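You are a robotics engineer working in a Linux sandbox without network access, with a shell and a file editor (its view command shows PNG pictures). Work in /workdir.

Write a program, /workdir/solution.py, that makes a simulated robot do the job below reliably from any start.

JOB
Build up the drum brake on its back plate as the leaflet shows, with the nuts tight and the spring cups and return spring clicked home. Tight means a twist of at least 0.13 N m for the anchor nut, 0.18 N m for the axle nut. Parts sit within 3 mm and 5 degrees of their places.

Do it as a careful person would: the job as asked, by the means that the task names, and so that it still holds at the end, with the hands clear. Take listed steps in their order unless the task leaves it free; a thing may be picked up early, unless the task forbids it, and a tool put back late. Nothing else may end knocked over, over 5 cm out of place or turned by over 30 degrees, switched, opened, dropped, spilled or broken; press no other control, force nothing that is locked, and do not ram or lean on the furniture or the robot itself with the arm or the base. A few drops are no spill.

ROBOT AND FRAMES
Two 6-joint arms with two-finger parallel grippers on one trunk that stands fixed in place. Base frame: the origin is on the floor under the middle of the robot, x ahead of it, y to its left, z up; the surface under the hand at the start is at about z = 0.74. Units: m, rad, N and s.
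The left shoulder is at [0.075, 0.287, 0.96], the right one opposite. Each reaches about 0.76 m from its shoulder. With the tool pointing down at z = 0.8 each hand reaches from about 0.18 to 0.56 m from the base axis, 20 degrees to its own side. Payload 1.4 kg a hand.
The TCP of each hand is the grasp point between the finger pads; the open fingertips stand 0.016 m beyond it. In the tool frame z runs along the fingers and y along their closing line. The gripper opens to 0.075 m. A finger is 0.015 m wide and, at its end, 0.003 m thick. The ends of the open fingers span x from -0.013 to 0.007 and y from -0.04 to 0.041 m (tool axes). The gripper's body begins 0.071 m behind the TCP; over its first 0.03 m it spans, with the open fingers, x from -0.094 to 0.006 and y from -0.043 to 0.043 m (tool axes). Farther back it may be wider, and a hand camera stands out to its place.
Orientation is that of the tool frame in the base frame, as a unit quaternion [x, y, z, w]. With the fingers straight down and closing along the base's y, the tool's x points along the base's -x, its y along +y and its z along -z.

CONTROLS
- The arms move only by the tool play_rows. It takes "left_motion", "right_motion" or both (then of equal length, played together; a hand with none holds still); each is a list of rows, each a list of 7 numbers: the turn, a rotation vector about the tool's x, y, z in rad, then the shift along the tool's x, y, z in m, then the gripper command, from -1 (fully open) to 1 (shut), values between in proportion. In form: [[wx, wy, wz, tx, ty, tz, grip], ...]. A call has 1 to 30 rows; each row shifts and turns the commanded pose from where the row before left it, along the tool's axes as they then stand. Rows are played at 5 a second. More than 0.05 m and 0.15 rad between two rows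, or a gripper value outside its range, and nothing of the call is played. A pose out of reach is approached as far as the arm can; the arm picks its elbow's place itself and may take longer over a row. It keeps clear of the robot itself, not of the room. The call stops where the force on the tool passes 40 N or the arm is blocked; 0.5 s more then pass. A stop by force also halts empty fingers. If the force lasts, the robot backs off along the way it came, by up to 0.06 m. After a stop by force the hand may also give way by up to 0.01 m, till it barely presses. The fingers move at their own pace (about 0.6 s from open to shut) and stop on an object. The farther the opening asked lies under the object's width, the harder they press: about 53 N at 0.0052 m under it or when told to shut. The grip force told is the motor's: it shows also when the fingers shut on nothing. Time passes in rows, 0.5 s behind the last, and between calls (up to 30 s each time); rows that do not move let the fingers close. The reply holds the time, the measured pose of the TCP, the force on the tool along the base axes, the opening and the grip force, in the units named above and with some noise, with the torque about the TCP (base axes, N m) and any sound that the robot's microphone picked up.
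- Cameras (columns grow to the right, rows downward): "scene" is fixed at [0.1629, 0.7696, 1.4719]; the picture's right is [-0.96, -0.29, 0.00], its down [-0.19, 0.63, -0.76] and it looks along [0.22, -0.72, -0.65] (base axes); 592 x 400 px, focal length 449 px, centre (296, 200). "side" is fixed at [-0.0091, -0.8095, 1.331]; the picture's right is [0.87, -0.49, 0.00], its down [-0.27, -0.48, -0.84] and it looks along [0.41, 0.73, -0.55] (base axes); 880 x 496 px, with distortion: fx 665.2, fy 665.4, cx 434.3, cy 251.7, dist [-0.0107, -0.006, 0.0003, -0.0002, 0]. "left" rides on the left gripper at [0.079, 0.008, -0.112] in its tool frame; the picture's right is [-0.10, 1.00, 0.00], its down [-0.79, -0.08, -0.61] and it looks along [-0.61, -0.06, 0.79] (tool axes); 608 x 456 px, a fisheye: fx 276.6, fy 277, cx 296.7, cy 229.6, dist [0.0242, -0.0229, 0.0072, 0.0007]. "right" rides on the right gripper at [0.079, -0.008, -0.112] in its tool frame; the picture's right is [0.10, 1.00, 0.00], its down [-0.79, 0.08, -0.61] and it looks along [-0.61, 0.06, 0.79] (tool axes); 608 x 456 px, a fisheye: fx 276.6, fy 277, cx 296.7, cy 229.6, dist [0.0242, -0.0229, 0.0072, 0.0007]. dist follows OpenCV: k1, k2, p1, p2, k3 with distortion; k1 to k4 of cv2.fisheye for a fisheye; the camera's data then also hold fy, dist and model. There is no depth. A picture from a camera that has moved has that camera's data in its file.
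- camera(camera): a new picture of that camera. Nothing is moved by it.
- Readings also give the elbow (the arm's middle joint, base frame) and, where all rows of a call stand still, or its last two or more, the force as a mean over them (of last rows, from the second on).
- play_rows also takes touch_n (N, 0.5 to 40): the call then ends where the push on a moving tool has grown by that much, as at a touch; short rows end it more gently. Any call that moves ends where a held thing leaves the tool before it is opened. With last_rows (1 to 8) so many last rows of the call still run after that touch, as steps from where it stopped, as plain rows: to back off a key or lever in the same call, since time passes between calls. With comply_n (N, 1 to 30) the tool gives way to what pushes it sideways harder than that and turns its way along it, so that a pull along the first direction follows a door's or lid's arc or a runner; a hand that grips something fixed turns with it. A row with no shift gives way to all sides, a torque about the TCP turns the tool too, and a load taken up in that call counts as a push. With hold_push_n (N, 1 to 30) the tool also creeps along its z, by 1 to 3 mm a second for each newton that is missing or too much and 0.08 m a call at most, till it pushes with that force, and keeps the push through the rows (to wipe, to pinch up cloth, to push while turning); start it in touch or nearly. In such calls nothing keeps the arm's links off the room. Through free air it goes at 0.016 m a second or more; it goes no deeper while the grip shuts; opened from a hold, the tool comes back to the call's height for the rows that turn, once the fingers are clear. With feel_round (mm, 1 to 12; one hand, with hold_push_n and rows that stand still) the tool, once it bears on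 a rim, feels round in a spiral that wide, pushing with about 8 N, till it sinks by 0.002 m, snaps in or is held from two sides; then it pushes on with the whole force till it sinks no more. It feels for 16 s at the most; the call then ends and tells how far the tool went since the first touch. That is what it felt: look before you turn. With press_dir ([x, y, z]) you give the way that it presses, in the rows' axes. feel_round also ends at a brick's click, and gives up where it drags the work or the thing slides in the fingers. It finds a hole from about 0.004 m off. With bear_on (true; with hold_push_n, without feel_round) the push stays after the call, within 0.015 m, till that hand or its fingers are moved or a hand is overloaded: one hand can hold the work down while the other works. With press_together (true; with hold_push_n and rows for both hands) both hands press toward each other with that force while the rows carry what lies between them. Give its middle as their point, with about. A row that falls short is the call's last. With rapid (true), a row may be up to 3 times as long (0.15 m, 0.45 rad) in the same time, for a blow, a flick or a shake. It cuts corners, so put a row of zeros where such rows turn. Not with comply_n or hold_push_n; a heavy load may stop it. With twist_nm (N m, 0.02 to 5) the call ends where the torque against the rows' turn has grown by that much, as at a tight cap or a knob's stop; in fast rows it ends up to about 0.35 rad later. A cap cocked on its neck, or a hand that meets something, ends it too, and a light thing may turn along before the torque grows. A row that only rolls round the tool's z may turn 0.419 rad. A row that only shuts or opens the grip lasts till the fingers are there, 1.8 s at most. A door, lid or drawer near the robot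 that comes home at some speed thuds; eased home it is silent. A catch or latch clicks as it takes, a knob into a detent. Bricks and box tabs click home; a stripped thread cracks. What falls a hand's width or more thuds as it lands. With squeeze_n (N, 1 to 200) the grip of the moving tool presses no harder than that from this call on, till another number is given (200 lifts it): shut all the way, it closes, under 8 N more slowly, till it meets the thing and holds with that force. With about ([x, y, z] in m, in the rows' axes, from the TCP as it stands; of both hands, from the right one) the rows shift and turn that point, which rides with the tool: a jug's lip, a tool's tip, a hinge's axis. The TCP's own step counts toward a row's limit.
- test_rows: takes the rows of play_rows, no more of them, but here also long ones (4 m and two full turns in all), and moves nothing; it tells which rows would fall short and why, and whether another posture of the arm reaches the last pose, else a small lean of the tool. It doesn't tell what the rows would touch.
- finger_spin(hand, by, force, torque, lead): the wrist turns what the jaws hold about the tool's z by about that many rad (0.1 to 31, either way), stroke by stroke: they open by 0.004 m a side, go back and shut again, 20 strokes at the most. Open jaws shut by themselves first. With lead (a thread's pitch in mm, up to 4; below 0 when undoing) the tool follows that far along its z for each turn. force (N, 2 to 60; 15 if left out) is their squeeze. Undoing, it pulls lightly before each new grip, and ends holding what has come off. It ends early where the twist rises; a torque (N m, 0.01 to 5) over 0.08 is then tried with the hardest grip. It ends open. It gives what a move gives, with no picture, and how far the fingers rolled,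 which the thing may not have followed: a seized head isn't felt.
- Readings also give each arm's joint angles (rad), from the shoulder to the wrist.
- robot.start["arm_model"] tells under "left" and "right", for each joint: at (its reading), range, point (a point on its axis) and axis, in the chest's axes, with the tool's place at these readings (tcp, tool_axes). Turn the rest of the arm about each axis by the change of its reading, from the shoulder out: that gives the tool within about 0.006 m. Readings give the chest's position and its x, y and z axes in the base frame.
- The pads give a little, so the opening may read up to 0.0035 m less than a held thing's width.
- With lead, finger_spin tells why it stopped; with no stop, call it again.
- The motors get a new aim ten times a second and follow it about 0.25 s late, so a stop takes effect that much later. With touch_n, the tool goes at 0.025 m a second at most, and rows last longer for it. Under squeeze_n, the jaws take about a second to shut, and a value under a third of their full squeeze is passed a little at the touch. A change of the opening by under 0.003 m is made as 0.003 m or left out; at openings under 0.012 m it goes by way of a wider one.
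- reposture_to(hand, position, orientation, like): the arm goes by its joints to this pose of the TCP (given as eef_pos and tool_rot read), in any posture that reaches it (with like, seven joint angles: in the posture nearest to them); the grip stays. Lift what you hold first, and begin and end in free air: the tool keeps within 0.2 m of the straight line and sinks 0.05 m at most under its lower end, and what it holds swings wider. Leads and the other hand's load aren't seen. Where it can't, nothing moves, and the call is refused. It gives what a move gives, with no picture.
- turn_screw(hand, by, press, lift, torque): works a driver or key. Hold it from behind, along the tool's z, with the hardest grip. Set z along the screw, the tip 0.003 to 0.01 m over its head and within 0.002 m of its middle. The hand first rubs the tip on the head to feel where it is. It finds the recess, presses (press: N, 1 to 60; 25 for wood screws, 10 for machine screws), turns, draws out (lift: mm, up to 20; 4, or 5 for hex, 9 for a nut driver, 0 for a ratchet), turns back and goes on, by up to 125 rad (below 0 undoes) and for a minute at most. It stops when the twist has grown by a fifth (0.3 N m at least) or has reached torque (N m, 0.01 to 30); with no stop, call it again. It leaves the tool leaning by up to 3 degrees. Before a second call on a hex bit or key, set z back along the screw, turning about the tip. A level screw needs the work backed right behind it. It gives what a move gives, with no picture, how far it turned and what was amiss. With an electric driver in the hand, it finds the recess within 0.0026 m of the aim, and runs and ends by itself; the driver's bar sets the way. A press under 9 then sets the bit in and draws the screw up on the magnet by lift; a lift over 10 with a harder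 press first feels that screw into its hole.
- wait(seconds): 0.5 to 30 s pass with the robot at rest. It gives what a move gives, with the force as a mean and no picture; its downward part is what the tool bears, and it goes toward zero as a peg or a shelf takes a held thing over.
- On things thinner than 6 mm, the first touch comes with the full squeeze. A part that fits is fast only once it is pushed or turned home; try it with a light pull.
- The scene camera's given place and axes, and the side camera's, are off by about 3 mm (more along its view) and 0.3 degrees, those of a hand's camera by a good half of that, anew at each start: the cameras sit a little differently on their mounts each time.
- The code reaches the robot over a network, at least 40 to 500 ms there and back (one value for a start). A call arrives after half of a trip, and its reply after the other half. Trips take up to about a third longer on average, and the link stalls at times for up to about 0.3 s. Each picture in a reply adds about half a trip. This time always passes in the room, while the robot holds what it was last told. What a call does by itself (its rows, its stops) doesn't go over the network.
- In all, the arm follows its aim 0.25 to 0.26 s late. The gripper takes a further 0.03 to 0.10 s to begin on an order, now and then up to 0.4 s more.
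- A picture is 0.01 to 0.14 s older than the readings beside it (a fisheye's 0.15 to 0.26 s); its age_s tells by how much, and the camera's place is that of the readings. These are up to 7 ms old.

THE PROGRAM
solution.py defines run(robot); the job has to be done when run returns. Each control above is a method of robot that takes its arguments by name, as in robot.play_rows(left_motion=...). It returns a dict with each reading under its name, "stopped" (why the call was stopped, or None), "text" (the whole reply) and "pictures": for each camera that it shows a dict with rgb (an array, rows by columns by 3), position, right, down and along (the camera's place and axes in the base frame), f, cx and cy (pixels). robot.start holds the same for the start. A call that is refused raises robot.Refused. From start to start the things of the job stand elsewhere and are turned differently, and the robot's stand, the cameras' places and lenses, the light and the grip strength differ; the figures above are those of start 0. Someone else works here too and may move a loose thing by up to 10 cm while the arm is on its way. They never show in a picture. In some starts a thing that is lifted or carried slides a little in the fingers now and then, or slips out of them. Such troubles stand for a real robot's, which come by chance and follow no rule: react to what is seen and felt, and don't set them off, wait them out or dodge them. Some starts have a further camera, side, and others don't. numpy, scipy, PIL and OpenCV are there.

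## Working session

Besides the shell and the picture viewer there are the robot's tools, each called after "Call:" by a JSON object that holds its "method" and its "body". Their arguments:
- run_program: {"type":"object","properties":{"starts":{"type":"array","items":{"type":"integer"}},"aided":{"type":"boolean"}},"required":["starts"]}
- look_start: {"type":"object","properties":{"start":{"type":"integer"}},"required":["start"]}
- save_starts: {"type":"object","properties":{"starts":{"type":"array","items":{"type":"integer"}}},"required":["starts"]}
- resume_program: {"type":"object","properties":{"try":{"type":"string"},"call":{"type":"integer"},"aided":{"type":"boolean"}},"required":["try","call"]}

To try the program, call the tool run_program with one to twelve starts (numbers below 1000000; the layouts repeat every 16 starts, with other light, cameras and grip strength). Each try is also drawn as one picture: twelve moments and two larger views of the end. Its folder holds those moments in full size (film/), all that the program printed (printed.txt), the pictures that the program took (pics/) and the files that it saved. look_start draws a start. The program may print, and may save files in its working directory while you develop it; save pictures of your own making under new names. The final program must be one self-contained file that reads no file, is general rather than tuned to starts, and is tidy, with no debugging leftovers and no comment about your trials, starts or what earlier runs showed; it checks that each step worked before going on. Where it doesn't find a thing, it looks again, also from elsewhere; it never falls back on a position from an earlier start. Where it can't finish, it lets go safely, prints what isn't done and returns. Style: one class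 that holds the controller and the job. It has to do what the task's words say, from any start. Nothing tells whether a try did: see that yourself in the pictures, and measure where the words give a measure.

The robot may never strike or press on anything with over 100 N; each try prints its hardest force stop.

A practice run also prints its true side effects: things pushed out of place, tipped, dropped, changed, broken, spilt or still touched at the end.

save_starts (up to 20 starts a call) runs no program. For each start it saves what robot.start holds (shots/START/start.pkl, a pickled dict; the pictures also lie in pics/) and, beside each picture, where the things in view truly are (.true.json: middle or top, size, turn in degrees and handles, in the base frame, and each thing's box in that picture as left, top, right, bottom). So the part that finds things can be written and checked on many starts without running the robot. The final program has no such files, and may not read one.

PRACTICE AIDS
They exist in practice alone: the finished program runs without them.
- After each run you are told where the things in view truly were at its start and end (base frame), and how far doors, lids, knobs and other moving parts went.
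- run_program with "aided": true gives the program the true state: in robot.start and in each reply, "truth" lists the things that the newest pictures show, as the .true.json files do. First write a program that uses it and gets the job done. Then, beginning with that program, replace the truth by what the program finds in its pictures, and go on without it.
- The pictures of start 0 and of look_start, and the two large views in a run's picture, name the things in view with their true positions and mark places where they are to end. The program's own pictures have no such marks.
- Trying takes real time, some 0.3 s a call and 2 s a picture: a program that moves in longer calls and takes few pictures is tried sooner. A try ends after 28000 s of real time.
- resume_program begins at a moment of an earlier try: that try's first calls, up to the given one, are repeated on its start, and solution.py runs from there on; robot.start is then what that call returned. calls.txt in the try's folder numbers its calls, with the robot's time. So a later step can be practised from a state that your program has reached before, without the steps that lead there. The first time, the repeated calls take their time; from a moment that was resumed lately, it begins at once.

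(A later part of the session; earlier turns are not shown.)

```bash
cd /workdir; cat src/30_arm* src/40_calib*
```

```text
    # ------------------------------------------------------------------ the arms

    @staticmethod
    def spin(axis, angles):
        """Rotation matrices about one coordinate axis."""
        i, j = (axis + 1) % 3, (axis + 2) % 3
        turn = np.zeros(np.shape(angles) + (3, 3))
        turn[..., axis, axis] = 1
        turn[..., i, i] = turn[..., j, j] = np.cos(angles)
        turn[..., j, i] = np.sin(angles)
        turn[..., i, j] = -np.sin(angles)
        return turn

    @staticmethod
    def frames(positions, turns):
        poses = np.zeros(np.broadcast_shapes(np.shape(positions)[:-1], turns.shape[:-2]) + (4, 4))
        poses[..., :3, :3], poses[..., :3, 3], poses[..., 3, 3] = turns, positions, 1
        return poses

    def tool_turn(self, heading, tilt):
        """The tool's axes with the fingers leaning from straight down toward a heading, and closing level."""
        return self.spin(2, heading) @ self.spin(1, -np.asarray(tilt)) @ DOWN

    @staticmethod
    def heading(pose):
        return np.arctan2(-pose[..., 0, 1], pose[..., 1, 1])

    @staticmethod
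    def tilt(pose):
        return np.arctan2(-pose[..., 2, 0], -pose[..., 2, 2])

    def linkage(self, hand, joints):
        """The tool's pose, the elbow and the two wrist points for joint angles."""
        q = np.moveaxis(joints, -1, 0)
        yaw = hand.base[:3, :3] @ self.spin(2, hand.side * q[0])
        forearm = yaw @ self.spin(1, q[1] + q[2] - np.pi / 2)
        wrist = yaw @ self.spin(1, q[1] + q[2] + q[3] - np.pi)
        elbow = hand.base[:3, 3] + yaw @ [0.02, 0, 0] + yaw @ self.spin(1, q[1]) @ [0, 0, 0.264]
        pitch_point = elbow + forearm @ [0.245, 0, 0.06]
        roll_point = pitch_point + wrist @ [0, 0, -0.074]
        turn = wrist @ self.spin(0, hand.side * (np.pi / 2 - q[4])) @ self.spin(2, -hand.side * q[5]) @ DOWN
        return self.frames(roll_point + turn @ WRIST_TO_TCP, turn), elbow, pitch_point, roll_point

    def forward(self, hand, joints):
        return self.linkage(hand, joints)[0]

    def solve(self, hand, poses):
        """Joint angles for tool poses; a pose out of reach gives a stretched arm, which is past a limit."""
        poses = self.inverse(hand.base) @ poses
        wrist = poses[..., :3, 3] - poses[..., :3, :3] @ WRIST_TO_TCP
        yaw = np.arctan2(wrist[..., 1], wrist[..., 0])
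        rest = self.spin(2, -yaw) @ poses[..., :3, :3] @ DOWN
        pitch = np.arctan2(rest[..., 0, 2], rest[..., 2, 2])
        lean = -np.arcsin(np.clip(rest[..., 1, 2], -1, 1))
        roll = np.arctan2(rest[..., 1, 0], rest[..., 1, 1])
        out = np.hypot(wrist[..., 0], wrist[..., 1]) - 0.02 + 0.074 * np.sin(pitch)
        up = wrist[..., 2] + 0.074 * np.cos(pitch)
        upper, fore = 0.264, np.hypot(0.245, 0.06)
        bend = np.arccos(np.clip((out ** 2 + up ** 2 - upper ** 2 - fore ** 2) / (2 * upper * fore), -1, 1))
        lift = np.arctan2(out, up) - np.arctan2(fore * np.sin(bend), upper + fore * np.cos(bend))
        elbow = bend + np.arctan2(0.06, 0.245)
        return np.stack([hand.side * yaw, lift, elbow, pitch - lift - elbow + np.pi, np.pi / 2 - hand.side * lean,
                         -hand.side * roll], -1)

    def strain_for(self, hand, joints, point, force, torque=0.0):
        """How far the joints' commands must lead for a point of the tool to push with a force and twist about the upright."""
        here, moved = self.forward(hand, joints), self.forward(hand, joints + np.eye(6) * 1e-5)
        shifts, turns = (moved - here)[:, :3] @ np.r_[point, 1], moved[:, 1, :3] @ here[0, :3] - here[1, :3] @ here[0, :3]
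        return (shifts @ force + turns * torque) / 1e-5 / STIFFNESS

    @staticmethod
    def slack(joints):
        """How far, in rad, joint angles stay inside their limits."""
        return np.minimum(joints - JOINT_LOW, JOINT_HIGH - joints).min(-1)

    @staticmethod
    def joint_error(model, joints, lag=0.0):
        """True minus read joint angles: offset, a share that grows with the angle, and backlash."""
        return model[:6] + model[6:12] * (joints - JOINT_MIDDLE) + model[12:18] * lag

    def set_model(self, hand, model):
        """Takes over an arm's errors: those of its joints, and a shift and tilt about the posture where it was trued."""
        hand.model, hand.base = model, self.frame(hand.shoulder)
        home, bent = self.forward(hand, JOINT_HOME + [np.zeros(6), model[:6]])[:, :3, 3]
        hand.base = self.frame(home + model[18:21], (*model[21:], 0)) @ self.frame(hand.shoulder - bent)

    def true_joints(self, hand):
        return hand.joints + self.joint_error(hand.model, hand.joints, hand.lag) + hand.local

    def tool_pose(self, hand):
        return self.forward(hand, self.true_joints(hand))

    def aim_for(self, hand, joints):
        """The readings at which the arm truly has these joint angles."""
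        return joints - self.joint_error(hand.model, joints - hand.model[:6]) - hand.local

    def make_hand(self, name):
        mount = self.frame(CAMERA_MOUNT[name][:3], CAMERA_MOUNT[name][3:])
        side = -8 * SIDE[name]
        balls = [(x, y, -77, 14) for x in np.linspace(-81, -8, 5) for y in (-30, -10, 10, 30)]
        balls += [(1, y, z, 4.5) for y in np.linspace(-39, 39, 9) for z in (-68, -86)]
        balls += [(x, y, -68, 4.5) for x in np.linspace(-90, -9, 9) for y in (-39, 39)]
        balls += [(-44, 0, z, 32) for z in (-105, -128, -150, -175)] + [(x, side, -124, 4.5) for x in np.linspace(-10, 70, 11)]
        balls += [(87, side, -122, 14)] + [(87 + x, side + y, z - 122, 6) for x, z in ((11, -2), (2, 11)) for y in (-8, 8)]
        return Record(name=name, side=SIDE[name], shoulder=SHOULDER[name], base=self.frame(SHOULDER[name]),
                      balls=np.array(balls) * MM, given_mount=mount, mount=mount, model=np.zeros(len(ARM_MEAN)),
                      local=np.zeros(6), joints=None, command=None, lag=np.zeros(6),
                      opening=FULL_OPENING, width=FULL_OPENING, held=None, grip=None, grasp=None, hold=0.0)

    def take_reply(self, reply, lost=()):
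        """Keeps the readings of a reply; the hands in lost no longer know their commanded pose."""
        self.reply = reply
        self.listen(reply)
        for hand in self.hands:
            position, turn = reply[hand.name + "_eef_pos"], Rotation.from_quat(reply[hand.name + "_tool_rot"]).as_matrix()
            hand.joints = self.solve(hand, hand.base @ self.frame(position - hand.shoulder, turn))
            hand.width = reply[hand.name + "_grip_width"]
            if hand.command is None or any(hand is other for other in lost):
                hand.command = hand.joints
            hand.lag = np.clip((hand.command - hand.joints) / PLAY, -1, 1)

    def listen(self, reply):
        """Notes whether a clip was last heard to snap home or to pop off."""
        for sound in re.findall(r"snap|click|pop", " ".join(re.findall(r"heard:.*", reply["text"]))):
            self.snapped = sound != "pop"
            self.note("HEARD", sound)  #dev

    def play(self, *tracks, **options):
        """Plays (hand, commanded joint angles per row) tracks together; tells whether they ran to their end."""
        tracks = [(hand, self.within_row_limits(hand, path)) for hand, path in tracks]
        count = max(len(path) for _, path in tracks)
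        for first in range(0, count, 30):
            motions = {}
            for hand, path in tracks:
                path = np.array([hand.command] + [path[min(i, len(path) - 1)] for i in range(first, min(first + 30, count))])
                poses = self.forward(hand, path)
                steps = [self.twist(self.inverse(a) @ b) for a, b in zip(poses, poses[1:])]
                grip = 1 - 2 * hand.opening / FULL_OPENING
                motions[hand.name + "_motion"] = [np.r_[step[3:], step[:3], grip].round(7).tolist() for step in steps]
                hand.command = path[-1]
            reply = self.robot.play_rows(**motions, **options)
            self.take_reply(reply, [hand for hand, _ in tracks if reply["stopped"]])
            if "out of reach" in reply["text"]: self.note("REACH", re.findall(r"out of reach.*", reply["text"])[0][40:150])  #dev
            if reply["stopped"]:
                self.note("stopped", reply["stopped"])  #dev
                return False
        return True

    def spaced(self, hand, corners, pace=1.0):
        """Rows along straight joint moves through the corners, at a share of the top pace."""
        dense = np.vstack([corners[:1]] + [np.linspace(a, b, 21)[1:] for a, b in zip(corners, corners[1:])])
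        poses = self.forward(hand, dense)
        shifts = np.linalg.norm(np.diff(poses[:, :3, 3], axis=0), axis=1) / 0.042
        turns = np.linalg.norm(np.diff(poses[:, :3, :3], axis=0), axis=(1, 2)) / np.sqrt(2) / 0.125
        bends = np.abs(np.diff(dense, axis=0)).max(1) / 0.16
        way = np.r_[0, np.cumsum(np.maximum.reduce([shifts, turns, bends]) / pace + 1e-9)]
        marks = np.linspace(0, way[-1], int(np.ceil(way[-1])) + 1)[1:]
        return np.stack([np.interp(marks, way, column) for column in dense.T], 1)

    @staticmethod
    def shaken(rows, first, last):
        """The rows with a dither on top, whose size (in dead bands) goes from first to last, and a plain row to end."""
        beats = np.arange(len(rows)) // 2
        size = np.linspace(first, last, beats[-1] + 1)[beats] * (-1.0) ** beats
        return np.vstack([rows + size[:, None] * DITHER, rows[-1:]])

    def settle(self, hand, pose, tolerance=2.5 * MM, lead=None):
        """Goes to a pose in free air and shakes the friction out of the joints, again if it rests too far off."""
        goal = self.aim_for(hand, self.solve(hand, pose))
        lead = self.spaced(hand, [hand.command, goal], 0.5) if lead is None else lead
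        for size in (1.45, 1.35, 1.35, 1.6):
            if not self.play((hand, np.vstack([lead, self.shaken(np.tile(goal, (14, 1)), size, 0.65)]))):
                return
            hand.command = goal + 0.6 * (hand.joints - goal)
            hand.lag, lead = (hand.command - hand.joints) / PLAY, goal[None]
            miss = self.carry(self.tool_pose(hand), PAD) - self.carry(pose, PAD)
            self.note("settle", hand.name, (hand.joints - goal) / DEG, miss / MM)  #dev
            if np.linalg.norm(miss * [1, 1, 0.7]) < tolerance:
                return

    def set_opening(self, hand, opening, **options):
        hand.opening = float(np.clip(opening, 0, FULL_OPENING))
        self.play((hand, [hand.command]), **options)

    def finger_balls(self, opening):
        """Balls (x, y, z, radius) in the tool frame that fill the fingers."""
        balls = []
        for z in (14.5, 11.5, 8, 4, -1, -7, -14, -23, -34, -46, -57):
            low, high, thick = (np.interp(-z, -FINGER[:, 0], FINGER[:, k]) for k in (1, 2, 3))
            for x in np.linspace(low + thick / 2, min(high, 6) - thick / 2, int((high - low) / (thick * 0.7 + 1)) + 1):
                balls += [(x, side * (opening / MM + thick) / 2, z, thick / 2) for side in (1, -1)]
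        return np.array(balls) * MM

    def look(self, hand):
        """A picture from a hand's camera, with the pose that the arm's model gives it and the gripper masked out."""
        reply = self.robot.camera(camera=hand.name)
        self.listen(reply)
        view = self.make_view(reply["pictures"][hand.name])
        view.hand, view.joints, view.lag, view.width = hand, hand.joints, hand.lag, hand.width
        view.pose = self.tool_pose(hand) @ hand.mount
        view.lit = view.free.copy()
        self.mask_gripper(view)
        self.keep(view)  #dev
        return view

    def mask_gripper(self, view):
        back = self.inverse(view.hand.mount)
        corners = np.array([[(x, y, z) for x in (low, high) for y in (-0.5, thick)] for z, low, high, thick in FINGER]) * MM
        pieces = [(corners[k:k + 2].reshape(-1, 3) + [0, view.width / 2, 0]) * [1, side, 1]
                  for k in range(len(FINGER) - 1) for side in (1, -1)]
        grid = np.meshgrid(np.linspace(-0.095, 0.012, 5), np.linspace(-0.05, 0.05, 7), (-0.06, -0.2))
        mask = np.zeros_like(view.lit)
        for piece in (*pieces, np.stack(grid, -1).reshape(-1, 3)):
            pixels = self.lens_project(view.lens, self.carry(back, piece))
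            cv2.fillPoly(mask, [cv2.convexHull(np.round(pixels).astype(np.int32))], 1)
        view.free, view.fields = view.lit & (1 - cv2.dilate(mask, np.ones((5, 5)))), None

    # ------------------------------------------------------------------ calibration

    def calibrate_mount(self, hand, views):
        """Finds where the camera sits from the outlines of the open fingers."""
        lines = [(np.array(line) + [0, FULL_OPENING / 2 / MM, 0]) * [1, side, 1] for line in FINGER_LINES for side in (1, -1)]
        fingers = Record(shape=self.rods(*[(0, line) for line in lines]), pose=np.eye(4))
        bare = [Record(rgb=view.rgb, lens=view.lens, pose=hand.given_mount, free=view.lit, fields=None) for view in views]
        found = self.fit([fingers], bare, np.eye(4), np.r_[np.full(3, 2 * MM), np.zeros(3)], (5, 3, 2, 1.2, 1))
        self.note("mount", hand.name, found.state[:3] / MM, found.score)  #dev
        if found.score > 0.2:
            hand.mount = self.inverse(found.move) @ hand.given_mount

    def search_plane(self, view, shape, pose, offsets, span):
        """Moves a shape over a level plane, by each offset and then a span of pixels; gives the best fit."""
        trials = []
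        for offset in offsets:
            body = Record(shape=shape, pose=self.frame((*offset[:2], 0)) @ pose @ self.frame(turn=(0, 0, offset[2])))
            edges = self.visible_edges(view, [body])
            if len(edges.points) > 20:
                score, shift = self.best_shifts(view, edges, span)[0]
                axes = self.frame(body.pose[:3, 3])
                body.pose[:2, 3] += np.linalg.lstsq(self.edge_slopes(view, edges, axes)[:, :2], edges.normals @ shift)[0]
                trials.append((score, body))
        fits = []
        for _, body in sorted(trials, key=lambda trial: -trial[0])[:4]:
            found = self.fit([body], [view], self.frame(body.pose[:3, 3]), np.array([0.01, 0.01, 0.001, 0, 0, 0.02]), (4, 3, 2, 1.2))
            fits.append((found.score * found.amount, found.move @ body.pose))
        return max(fits, key=lambda entry: entry[0], default=(0, pose))

    def find_plate(self):
        """Places the back plate roughly from the fixed camera."""
        view = self.make_view(self.robot.camera(camera="scene")["pictures"]["scene"])
        offsets = [(x, y, 0) for x in np.arange(0.3, 0.76, 0.05) for y in np.arange(-0.25, 0.26, 0.05)]
        score, self.plate.pose = self.search_plane(view, self.plate.shape, self.frame((0, 0, TABLE_GUESS + PLATE_HEIGHT)), offsets, 16)
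        self.plate.pose[:3, :3] = np.eye(3)
        self.plate_guess, self.surroundings.pose = self.plate.pose[:3, 3].copy(), self.plate.pose.copy()
        self.note("plate", score, self.plate_guess)  #dev

    def sight_plate(self, view, span=0, others=(), boards=(), least=0.18):
        """Fits a view's pose to the plate and what is mounted on it; a good fit is kept for the arm's model."""
        bodies = [self.plate, *self.mounted, *boards]
        edges = self.visible_edges(view, bodies, others)
        if edges.weights.sum() < 120:
            return None
        pose, starts = view.pose, [np.zeros(6)]
        if span:
            peaks = []
            for roll in np.arange(-(span // 15), span // 15 + 1) * 2.5 * DEG:
                view.pose = pose @ self.frame(turn=(0, 0, -roll))
                for score, shift in self.best_shifts(view, self.visible_edges(view, bodies, others), span, 3):
                    peaks.append((score, np.r_[0, 0, 0, -shift[1] / view.lens.fy, shift[0] / view.lens.fx, roll]))
            view.pose, starts = pose, [start for _, start in sorted(peaks, key=lambda peak: -peak[0])[:1 + span // 8]]
        spread = np.repeat([2 * MM + span * 0.15 * MM, (0.4 + span * 0.08) * DEG], 3)
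        reaches = (6, 4, 3, 2, 1.2, 0.8) if span else (2.5, 1.5, 1, 0.8)
        found = max((self.fit(bodies, [view], pose, spread, reaches, others, start) for start in starts), key=lambda fit: fit.score)
        self.note("sight", view.hand.name, found.score, found.amount, found.state[:3] / MM, found.state[3:] / DEG)  #dev
        if found.score < least:
            return None
        scatter = np.linalg.inv(found.information + np.eye(6)) + np.diag(np.repeat([0.4 * MM, 0.08 * DEG], 3) ** 2)
        return Record(hand=view.hand, joints=view.joints, lag=view.lag, information=found.information, score=found.score,
                      camera=self.inverse(self.plate.pose) @ self.inverse(found.move) @ pose,
                      whiten=np.linalg.cholesky(np.linalg.inv(scatter)).T)

    def calibrate_arms(self, sightings, free_plate):
        """Fits both arms' joint errors, and if asked the plate's place, to sightings of the plate."""
        now = np.r_[self.plate.pose[:3, 3], self.twist(self.plate.pose)[5]]
        mean = np.r_[ARM_MEAN, ARM_MEAN, np.r_[self.plate_guess, 0] if free_plate else now]
        spread = np.r_[ARM_SPREAD, ARM_SPREAD, np.array([0.008, 0.008, 0.003, 0.05]) * (1 if free_plate else 1e-4)]

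        def misfits(scaled):
            values, rows = mean + scaled * spread, []
            self.plate.pose = self.frame(values[-4:-1], (0, 0, values[-1]))
            for hand, model in zip(self.hands, values[:-4].reshape(2, -1)):
                self.set_model(hand, model)
                own = [sighting for sighting in sightings if sighting.hand is hand]
                if own:
                    joints, lag = np.array([s.joints for s in own]), np.array([s.lag for s in own])
                    cameras = self.forward(hand, joints + self.joint_error(model, joints, lag)) @ hand.mount
                    gaps = np.linalg.inv(self.plate.pose @ np.array([s.camera for s in own])) @ cameras
                    gaps = np.c_[gaps[:, :3, 3], Rotation.from_matrix(gaps[:, :3, :3]).as_rotvec()]
                    rows.append(np.einsum("nij,nj->ni", np.array([s.whiten for s in own]), gaps))
            return np.vstack(rows).ravel()

        scaled = (np.r_[self.hands[0].model, self.hands[1].model, now] - mean) / spread
        misfit = misfits(scaled)
        for _ in range(3):
            slopes = np.array([misfits(scaled + step) - misfit for step in np.eye(len(scaled)) * 1e-4]).T / 1e-4
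            weights = np.ones(len(misfit))
            for _ in range(6):
                step = -np.linalg.solve(slopes.T @ (slopes * weights[:, None]) + np.eye(len(scaled)),
                                        slopes.T @ (weights * misfit) + scaled)
                weights = np.repeat(1 / (1 + ((misfit + slopes @ step).reshape(-1, 6) ** 2).sum(1) / 20), 6)
            scaled = scaled + step
            misfit = misfits(scaled)
        self.chi = np.median(20 / weights - 20)  #dev
        self.note("calibrated", len(sightings), self.chi, self.twist(self.plate.pose)[[0, 1, 2, 5]], *[hand.model[:6] / DEG for hand in self.hands])  #dev

    def repose(self, view):
        """Gives an earlier view the pose that the arm's present model gives it."""
        hand = view.hand
        view.pose = self.forward(hand, view.joints + self.joint_error(hand.model, view.joints, view.lag)) @ hand.mount

    def calibrate(self, views):
        """Calibrates both arms from views, the one with most of the plate in it first."""
        for view in views:
            self.repose(view)
        views = sorted(views, key=lambda view: -self.visible_edges(view, [self.plate]).weights.sum())
        for spans in ((60, 30, 20, 12), (8,)):
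            sightings = []
            for view in views:
                self.repose(view)
                known = sum(sighting.hand is view.hand for sighting in sightings)
                sighting = self.sight_plate(view, spans[min(known, len(spans) - 1)])
                view.fields = None
                if sighting:
                    sightings.append(sighting)
                    if len(spans) > 1:
                        self.calibrate_arms(sightings, True)
            if sightings:
                self.calibrate_arms(sightings, True)
        self.sightings = sightings
        for view in views:
            self.repose(view)
```

```bash
cd /workdir; cat src/50_move* src/65_stock*
```

```text
    # ------------------------------------------------------------------ moving clear of things

    def table_height(self):
        return self.plate.pose[2, 3] - PLATE_HEIGHT

    def obstacles(self, *but):
        stand = self.body("stand", self.plate.pose)
        return [body for body in (self.plate, stand, self.surroundings, *self.boards, *self.mounted, *self.loose)
                if not any(body is other for other in but)]

    def arm_balls(self, hand, joints, opening, load=None):
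        """Balls that fill a hand, its forearm and what it holds: centres per posture, radii, and which are fingers."""
        fingers = self.finger_balls(opening)
        balls = np.vstack([fingers, hand.balls] + ([] if load is None else [load]))
        pose, elbow, pitch_point, roll_point = self.linkage(hand, joints)
        centres = balls[:, :3] @ np.swapaxes(pose[..., :3, :3], -1, -2) + pose[..., None, :3, 3]
        outward = pitch_point - hand.shoulder
        across = np.cross(UP, outward) / np.linalg.norm(outward[..., :2], axis=-1, keepdims=True)
        motor = roll_point + np.cross(across, roll_point - pitch_point)
        links = np.stack([motor, pitch_point] + [elbow + (pitch_point - elbow) * share for share in (0, 0.25, 0.5, 0.75)], -2)
        radii = np.r_[balls[:, 3], 0.045, np.full(5, 0.055)]
        return np.concatenate([centres, links], -2), radii, np.arange(len(radii)) < len(fingers)

    def gaps(self, hand, joints, opening, bodies, load=None, limit=0.03, alone=False):
        """Per posture and ball, the room left to the table, the bodies, the trunk and the other arm."""
        centres, radii, fingers = self.arm_balls(hand, joints, opening, load)
        room = np.empty(centres.shape[:-1])
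        for group, largest in ((radii <= 0.02, 0.02), (radii > 0.02, 0.055)):
            room[..., group] = self.distance(bodies, centres[..., group, :], limit + largest)
        room = np.minimum(room, centres[..., 2] - self.table_height())
        for front, side, top in TRUNK:
            room = np.minimum(room, np.linalg.norm(np.maximum(np.abs(centres) - [front, side, top], 0), axis=-1))
        room = np.minimum(room, np.linalg.norm(centres - hand.shoulder + UP * 0.02, axis=-1) - 0.09)
        other = self.other(hand)
        theirs, their_radii, _ = self.arm_balls(other, self.true_joints(other), other.opening)
        large = their_radii > 0.006
        if not alone and np.linalg.norm(centres[..., -6:, None, :] - theirs[-6:], axis=-1).min() < 0.45:
            for centre, radius in zip(theirs[large], their_radii[large]):
                room = np.minimum(room, np.linalg.norm(centres - centre, axis=-1) - radius - 0.02)
        return np.minimum(room - radii, limit), fingers

    def other(self, hand):
        return self.hands[hand is self.hands[0]]

    def load_balls(self, hand):
        """Small balls along the outlines of what the hand holds, in the tool frame."""
        if hand.held is None:
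            return None
        balls = hand.held.shape.balls
        balls = balls[::max(1, len(balls) // 90)]
        return np.c_[self.carry(hand.grip, balls[:, :3]), balls[:, 3]]

    def raised(self, hand, pose, rise):
        """Joint angles along a way up from a pose that draws back toward the shoulder where reach runs out."""
        back = (hand.shoulder - pose[:3, 3]) * [1, 1, 0]
        steps = np.arange(0, 0.2, 0.004)[:, None] * back / np.linalg.norm(back)
        way = []
        for height in np.linspace(0, rise, int(rise / 0.02) + 2):
            joints = self.solve(hand, self.frames(pose[:3, 3] + UP * height + steps, pose[:3, :3]))
            way.append(joints[np.argmax(np.minimum(self.slack(joints), 0.1)) if height else 0])
        return np.array(way)

    def route(self, hand, pose):
        """Rows of true joint angles to a pose: up, across and down, as low as leaves room."""
        start, bodies, load = self.tool_pose(hand), self.obstacles(), self.load_balls(hand)
        best = None
        for level in (0, *np.arange(0.84, 1.05, 0.03)):
            up, down = (self.raised(hand, end, max(level - end[2, 3], 0)) for end in (start, pose))
            across = np.linspace(up[-1], down[-1], 25)
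            room = self.gaps(hand, np.vstack([up, across, down[::-1]]), hand.opening, bodies, load)[0].min(1)
            ends = np.r_[room[:len(up)] - min(room[0] - 0.003, 0.012), room[-len(down):] - min(room[-1] - 0.003, 0.012)]
            travelled = np.linalg.norm(np.diff(self.forward(hand, across)[:, :3], axis=0) * [0.1, 0.1, 0.1, 1], axis=(1, 2)).sum()
            merit = min(room[len(up):-len(down)].min() - min(0.025, 0.004 + 0.3 * travelled), ends.min())
            if best is None or merit > best[0] + 0.001:
                best = merit, up, down
            if merit >= 0:
                break
        merit, up, down = best
        self.note("route", hand.name, merit / MM, level)  #dev
        legs = [(up, 0.45), (np.array([up[-1], down[-1]]), 1.0), (down[::-1], 0.45)]
        rows = [self.spaced(hand, corners, pace) for corners, pace in legs if np.abs(corners[0] - corners[-1]).max() > 1e-4]
        return np.vstack([*rows, down[:1]])

    def led(self, hand, rows):
        """Commands for rows of true joint angles, each joint led by its dead band in the way that it moves."""
        aims = self.aim_for(hand, rows)
        speed = np.diff(np.vstack([hand.joints, aims]), axis=0)
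        lead, leads = np.clip((hand.command - hand.joints) / PLAY, -1, 1), []
        for step in speed:
            lead = np.clip(lead + step / (0.3 * DEG), -0.9, 0.9)
            leads.append(lead * PLAY)
        return aims + leads

    def within_row_limits(self, hand, rows):
        """The rows, with more put between those that lie too far apart."""
        rows = np.vstack([hand.command, rows])
        while True:
            poses = self.forward(hand, rows)
            shifts = np.linalg.norm(np.diff(poses[:, :3, 3], axis=0), axis=1) / 0.048
            turns = np.linalg.norm(np.diff(poses[:, :3, :3], axis=0), axis=(1, 2)) / np.sqrt(2) / 0.143
            counts = np.maximum(shifts, turns).astype(int) + 1
            if counts.max() == 1:
                return rows[1:]
            rows = np.vstack([rows[:1]] + [np.linspace(a, b, count + 1)[1:] for a, b, count in zip(rows, rows[1:], counts)])

    def glide(self, *tracks):
        """Plays (hand, true joint angles per row) tracks through free air.

        What the hands then lag by beyond their dead bands is load or drift, and is taken into their commands."""
        self.play(*[(hand, self.led(hand, np.vstack([rows] + [rows[-1:]] * 2))) for hand, rows in tracks])
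        for hand, _ in tracks:
            hand.command = hand.joints + hand.lag * PLAY

    def travel(self, hand, pose, exact=True):
        """Goes to a pose by a free way; exactly, or within a few millimetres."""
        hand.local = np.zeros(6)
        rows = self.route(hand, pose)
        if exact:
            self.settle(hand, pose, lead=self.led(hand, rows))
        else:
            self.glide((hand, rows))

    def open_to(self, hand, opening):
        """Has the fingers take an opening with their next move, after rising as far as that needs."""
        for _ in range(3):
            room, fingers = self.gaps(hand, self.true_joints(hand)[None], opening, self.obstacles())
            if opening != hand.opening and room[0, fingers].min() < 5 * MM:
                self.rise(hand, 0.03)
        hand.opening = opening

    def stance(self, hand, x, out, z, heading, tilt):
        """A tool pose given for either hand alike: out and heading count toward the hand's own side."""
        return self.frame((x, -hand.side * out, z), self.tool_turn(-hand.side * heading * DEG, tilt * DEG))

    def move_both(self, poses):
        """Moves both hands at once, high over the table."""
        tracks = []
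        for hand, pose in zip(self.hands, poses):
            hand.local = np.zeros(6)
            rows = self.spaced(hand, np.array([self.true_joints(hand), self.solve(hand, pose)]))
            tracks.append((hand, np.vstack([rows, rows[-1:]])))
        self.glide(*tracks)

    def park(self, hand):
        pose = self.stance(hand, *PARKED)
        if np.linalg.norm(self.tool_pose(hand)[:3, 3] - pose[:3, 3]) > 0.04:
            self.travel(hand, pose, exact=False)

    def survey(self):
        """Pictures of the whole table from both hands, which keep apart by going round in opposite senses."""
        views = []
        for number, stances in enumerate(zip(SURVEY, SURVEY[::-1])):
            for hand in self.hands:
                hand.opening = FULL_OPENING if number < 3 else 0.0
            self.move_both([self.stance(hand, *stance) for hand, stance in zip(self.hands, stances)])
            views += [self.look(hand) for hand in self.hands]
        return views

    def get_bearings(self):
        """Finds the plate and calibrates the cameras and arms; gives the views of the table."""
        self.move_both([self.stance(hand, *PARKED) for hand in self.hands])
        self.find_plate()
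        views = self.survey()
        for hand in self.hands:
            self.calibrate_mount(hand, [view for view in views if view.hand is hand and view.width > FULL_OPENING - MM])
        for view in views:
            self.mask_gripper(view)
        self.calibrate(views)
        self.move_both([self.stance(hand, *PARKED) for hand in self.hands])
        for hand in self.hands:
            views += self.circle_plate(hand)
            self.park(hand)
        self.calibrate_arms(self.sightings, True)
        for view in views:
            self.repose(view)
        return views

    def circle_plate(self, hand):
        """Close views of the plate from several sides."""
        centre, views = self.plate.pose[:3, 3], []
        bearing = np.arctan2(*(centre - hand.shoulder)[1::-1])
        for turn, tilt in ((-50, 20), (0, 40), (0, 5), (50, 20)):
            heading = bearing + turn * DEG
            backs = np.arange(0.0, 0.2, 0.01)[:, None] * [np.cos(bearing), np.sin(bearing), 0]
            poses = self.frames(centre + UP * 0.135 - backs, self.tool_turn(heading, tilt * DEG))
            reachable = np.flatnonzero(self.slack(self.solve(hand, poses)) > 0.12)
            if len(reachable):
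                self.travel(hand, poses[reachable[0]])
                views.append(self.look(hand))
                sighting = self.sight_plate(views[-1], 10)
                views[-1].fields = None
                self.sightings += [sighting] if sighting else []
        return views


    # ------------------------------------------------------------------ keeping stock

    def lacking(self):
        """The kinds of which not all are mounted yet."""
        return [kind for kind, traits in KINDS.items() if sum(part.kind == kind for part in self.mounted) < traits.count]

    def take_stock(self, views):
        """Lists the loose parts that views of the whole table show."""
        self.loose, maps = [], self.edge_maps(views)
        fits = [fit for kind in LARGE if kind in self.lacking()
                for fit in (self.find_return_spring(views) if kind == "return spring" else self.find_large(kind, views, maps))]
        for fit in sorted(fits, key=lambda fit: -fit.score):
            taken = any(fit.kind == part.kind or self.overlap(fit, part) for part in self.loose)
            if fit.score > 0.2 and not taken:
                fit.odds = {fit.kind: fit.score}
                self.loose.append(fit)
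        self.add_small(views, self.blobs(views, self.obstacles())[:32])
        for part in self.loose:  #dev
            self.note("stock", part.kind, self.middle(part), np.arccos(min(1, part.pose[2, 2])) / DEG, {k: round(float(v), 2) for k, v in part.odds.items()})  #dev

    def overlap(self, body, other):
        """Whether two fits claim the same room."""
        points = self.carry(body.pose, body.shape.balls[::3, :3])
        return np.mean(self.distance([other], points) < 3 * MM) > 0.35

    def add_small(self, views, blobs):
        """Adds what lies at each blob to the loose parts, with the odds of its being each kind."""
        for _, spot in blobs:
            rivals = self.find_small(views, spot, self.small_kinds()) if self.distance(self.loose, spot[None])[0] > 5 * MM else []
            for rival in rivals:
                rival.score -= np.clip(abs(self.lowest(rival) - self.lowest(self.grounded(rival))) / MM - 5, 0, 10) * 0.02
            if rivals:
                best = max(rivals, key=lambda rival: rival.score)
                best.odds = {rival.kind: rival.score for rival in sorted(rivals, key=lambda rival: rival.score)}
                if best.score > 0.08 and not any(self.overlap(best, part) for part in self.loose):
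                    self.loose.append(best)
            if sum(view.fields is not None for view in views) > 8:
                self.forget_fields(views)

    def approach(self, hand, body, side):
        """Brings the hand's camera close to a body, from one side of the line from the shoulder; tells whether it could."""
        point, size = self.middle(body), np.linalg.norm(body.shape.high - body.shape.low)
        turns, tilts, backs, depths = (grid.ravel() for grid in np.meshgrid(
            np.arange(-10, 61, 10) * DEG, np.arange(0, 46, 5) * DEG, (0.02, 0.04), np.array([0.04, 0.06, 0.09]) + 0.25 * size))
        axes = self.tool_turn(np.arctan2(*(point - hand.shoulder)[1::-1]) + side * turns, tilts)
        poses = self.frames(point - np.einsum("nij,nj->ni", axes, np.c_[backs + 0.1 * size, 0 * backs, depths]), axes)
        eyes, bodies = poses[:, :3] @ hand.mount[:, 3], self.obstacles()
        costs = sum(self.strain(hand, self.frame(-UP * sag) @ poses, hand.opening, [*bodies, body]) for sag in (0, 0.012))
        costs += np.linalg.norm(eyes - point, axis=1) * 12 + np.abs(turns - 40 * DEG)
        points = self.carry(body.pose, body.shape.balls[::9, :3]) + UP * 3 * MM
        usable = np.argsort(costs)[:min(np.isfinite(costs).sum(), 150)]
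        for index in usable:
            costs[index] += 4 * self.hidden(self.obstacles(body), points, eyes[index]).mean()
        if len(usable):
            self.travel(hand, poses[min(usable, key=costs.__getitem__)], exact=False)
        return len(usable) > 0

    def inspect(self, part):
        """Takes a close look at a listed part from two sides, and lists instead what is there."""
        hand = min(self.hands, key=lambda hand: np.linalg.norm(hand.shoulder - self.middle(part)))
        self.park(self.other(hand))
        self.tag = "inspect " + part.kind  #dev
        self.open_to(hand, FULL_OPENING)
        return self.examine(part, [self.look(hand) for side in SIDES if self.approach(hand, part, side)])

    def examine(self, part, views):
        """Replaces a listed part by what close views show at its place."""
        point = self.middle(part)
        self.loose = [other for other in self.loose if other is not part and (
            other.seen or other.kind in LARGE or np.linalg.norm(self.middle(other) - point) > 0.02)]
        if not views:
            return []
        rivals = self.large_rivals(part, views) if part.kind in LARGE else []
        if part.kind == "camshaft" or not any(rival.score > 0.25 for rival in rivals):
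            near = [(np.linalg.norm(spot - point) * 10 - odd, spot) for odd, spot in self.blobs(views, self.obstacles())
                    if np.linalg.norm((spot - point)[:2]) < 0.035]
            rivals += self.small_rivals(views, min(near, key=lambda entry: entry[0], default=(0, point))[1])
        rivals.sort(key=lambda rival: -rival.score)
        found = [rival for rival in rivals[:1] if rival.score > 0.22]
        for other in found:
            other.seen, other.odds = True, {other.kind: 1.0}
            other.rivals = " ".join("%s/%.0f:%.2f" % (r.kind, np.arccos(np.clip(r.pose[2, 2], -1, 1)) / DEG, r.score) for r in rivals[1:4])  #dev
            self.note("inspected", other.kind, self.middle(other), np.arccos(min(1, other.pose[2, 2])) / DEG, other.score, other.rivals)  #dev
        self.loose += found
        self.forget_fields(views)
        return found

    def grounded(self, body):
        """The body, set down on what is under it; flat parts may lie on the boards' stands."""
        points, flat = self.middle(body)[None], body.kind in ("link", "washer")
        if flat or "shoe" in body.kind:
            points = self.carry(body.pose, body.shape.balls[::3, :3]) * 0.85 + points * 0.15
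        floor = np.percentile(self.floor_under(points, [self.plate, *self.boards, *self.mounted], 0.01 * flat), 88)
        return self.body(body.kind, self.frame(UP * (floor - self.lowest(body))) @ body.pose)

    def fit_apart(self, body, views, tilt, rise=1.3 * MM, leeway=3.5 * MM):
        """A body fitted to each view by itself, at the mean of the fits; it scores less where they disagree."""
        fits, others = [], self.obstacles()
        for view in views:
            fits.append(self.home_in(fits[-1] if fits else body, view, leeway + 4 * MM, rise, tilt, others))
        middles, weights = np.array([self.middle(fit) for fit in fits]), [max(fit.score, 0.05) ** 2 for fit in fits]
        turn = Rotation.from_matrix([fit.pose[:3, :3] for fit in fits]).mean(weights).as_matrix()
        mean = self.body(body.kind, self.frame(np.average(middles, 0, weights) - turn @ body.shape.centre, turn))
        mean.score = np.mean([fit.score for fit in fits]) - 20 * max(np.linalg.norm(np.ptp(middles, axis=0)) - leeway, 0)
        mean.fits = fits  #dev
        return mean

    def large_rivals(self, part, views):
        """Close fits of a large part and of what it may have been mistaken for, lying level or as it was seen."""
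        if part.kind == "return spring":
            return self.find_return_spring(views)
        trials, rivals = [part], []
        if "shoe" in part.kind:
            trials.append(self.body("left shoe" if part.kind == "right shoe" else "right shoe", part.pose @ self.frame(turn=(0, 0, np.pi))))
        for trial in trials:
            level = self.grounded(self.settled(trial, self.resting(trial.kind, trial.pose[:3, :3])[0]))
            rivals += [self.fit_apart(level, views, 0), self.fit_apart(trial, views, 0.05, 3 * MM)]
            rivals[-1].score -= 0.05
        return rivals

    def small_rivals(self, views, spot):
        """Close fits of the small parts that may lie at a spot, at rest or else leaning on something."""
        colours = {self.colour_near(view, spot) for view in views}
        kinds = [kind for kind in self.small_kinds() if KINDS[kind].colour in colours]
        rivals = []
        for by_stain, tilts, enough in ((True, None, 1), (False, None, 0.3), (True, (25, 55, 125, 155), 0.48)):
            if not any(rival.score > enough for rival in rivals):
                for order in (views, views[::-1])[:len(views)]:
                    for guess in self.guesses(order[0], spot, kinds, by_stain, tilts):
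                        rivals.append(self.fit_apart(guess, order, 0.25, 3 * MM) if tilts else self.fit_apart(guess, order, 0))
                        rivals[-1].score -= 0.06 * bool(tilts)
        return rivals

    def small_kinds(self):
        return [kind for kind in self.lacking() if kind not in LARGE or kind == "camshaft"]

    def fetch(self, place, shunned):
        """Finds a loose part for a place and makes sure of it from close by; looks over the table again if need be."""
        kind = place.kind
        for patience, side in ((5, 1), (5, -1), (8, 0)):
            for _ in range(patience):
                likely = [part for part in self.loose if kind in part.odds and not any(part is other for other in shunned)]
                if not likely:
                    break
                part = max(likely, key=lambda part: part.odds[kind] + 0.2 * (part.kind == kind)
                           - 0.3 * np.linalg.norm(self.middle(part) - place.pose[:3, 3]) + 0.2 * abs(part.pose[2, 2]))
                for found in [part] if part.seen else self.inspect(part):
                    if found.kind == kind:
                        return found
            if side:
                self.take_stock(self.resurvey(side))
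        return None

    def resurvey(self, side):
        """New pictures of the table, from lower down and from one side."""
        self.tag = "resurvey"  #dev
        views = []
        for hand in self.hands:
            self.park(self.other(hand))
            self.open_to(hand, 0.0)
            for x, out in PATCHES:
                patch = self.body("patch", self.plate.pose @ self.frame((x, -hand.side * out, 0)))
                views += [self.look(hand)] if self.approach(hand, patch, side) else []
        self.anchor(views)
        return views
```

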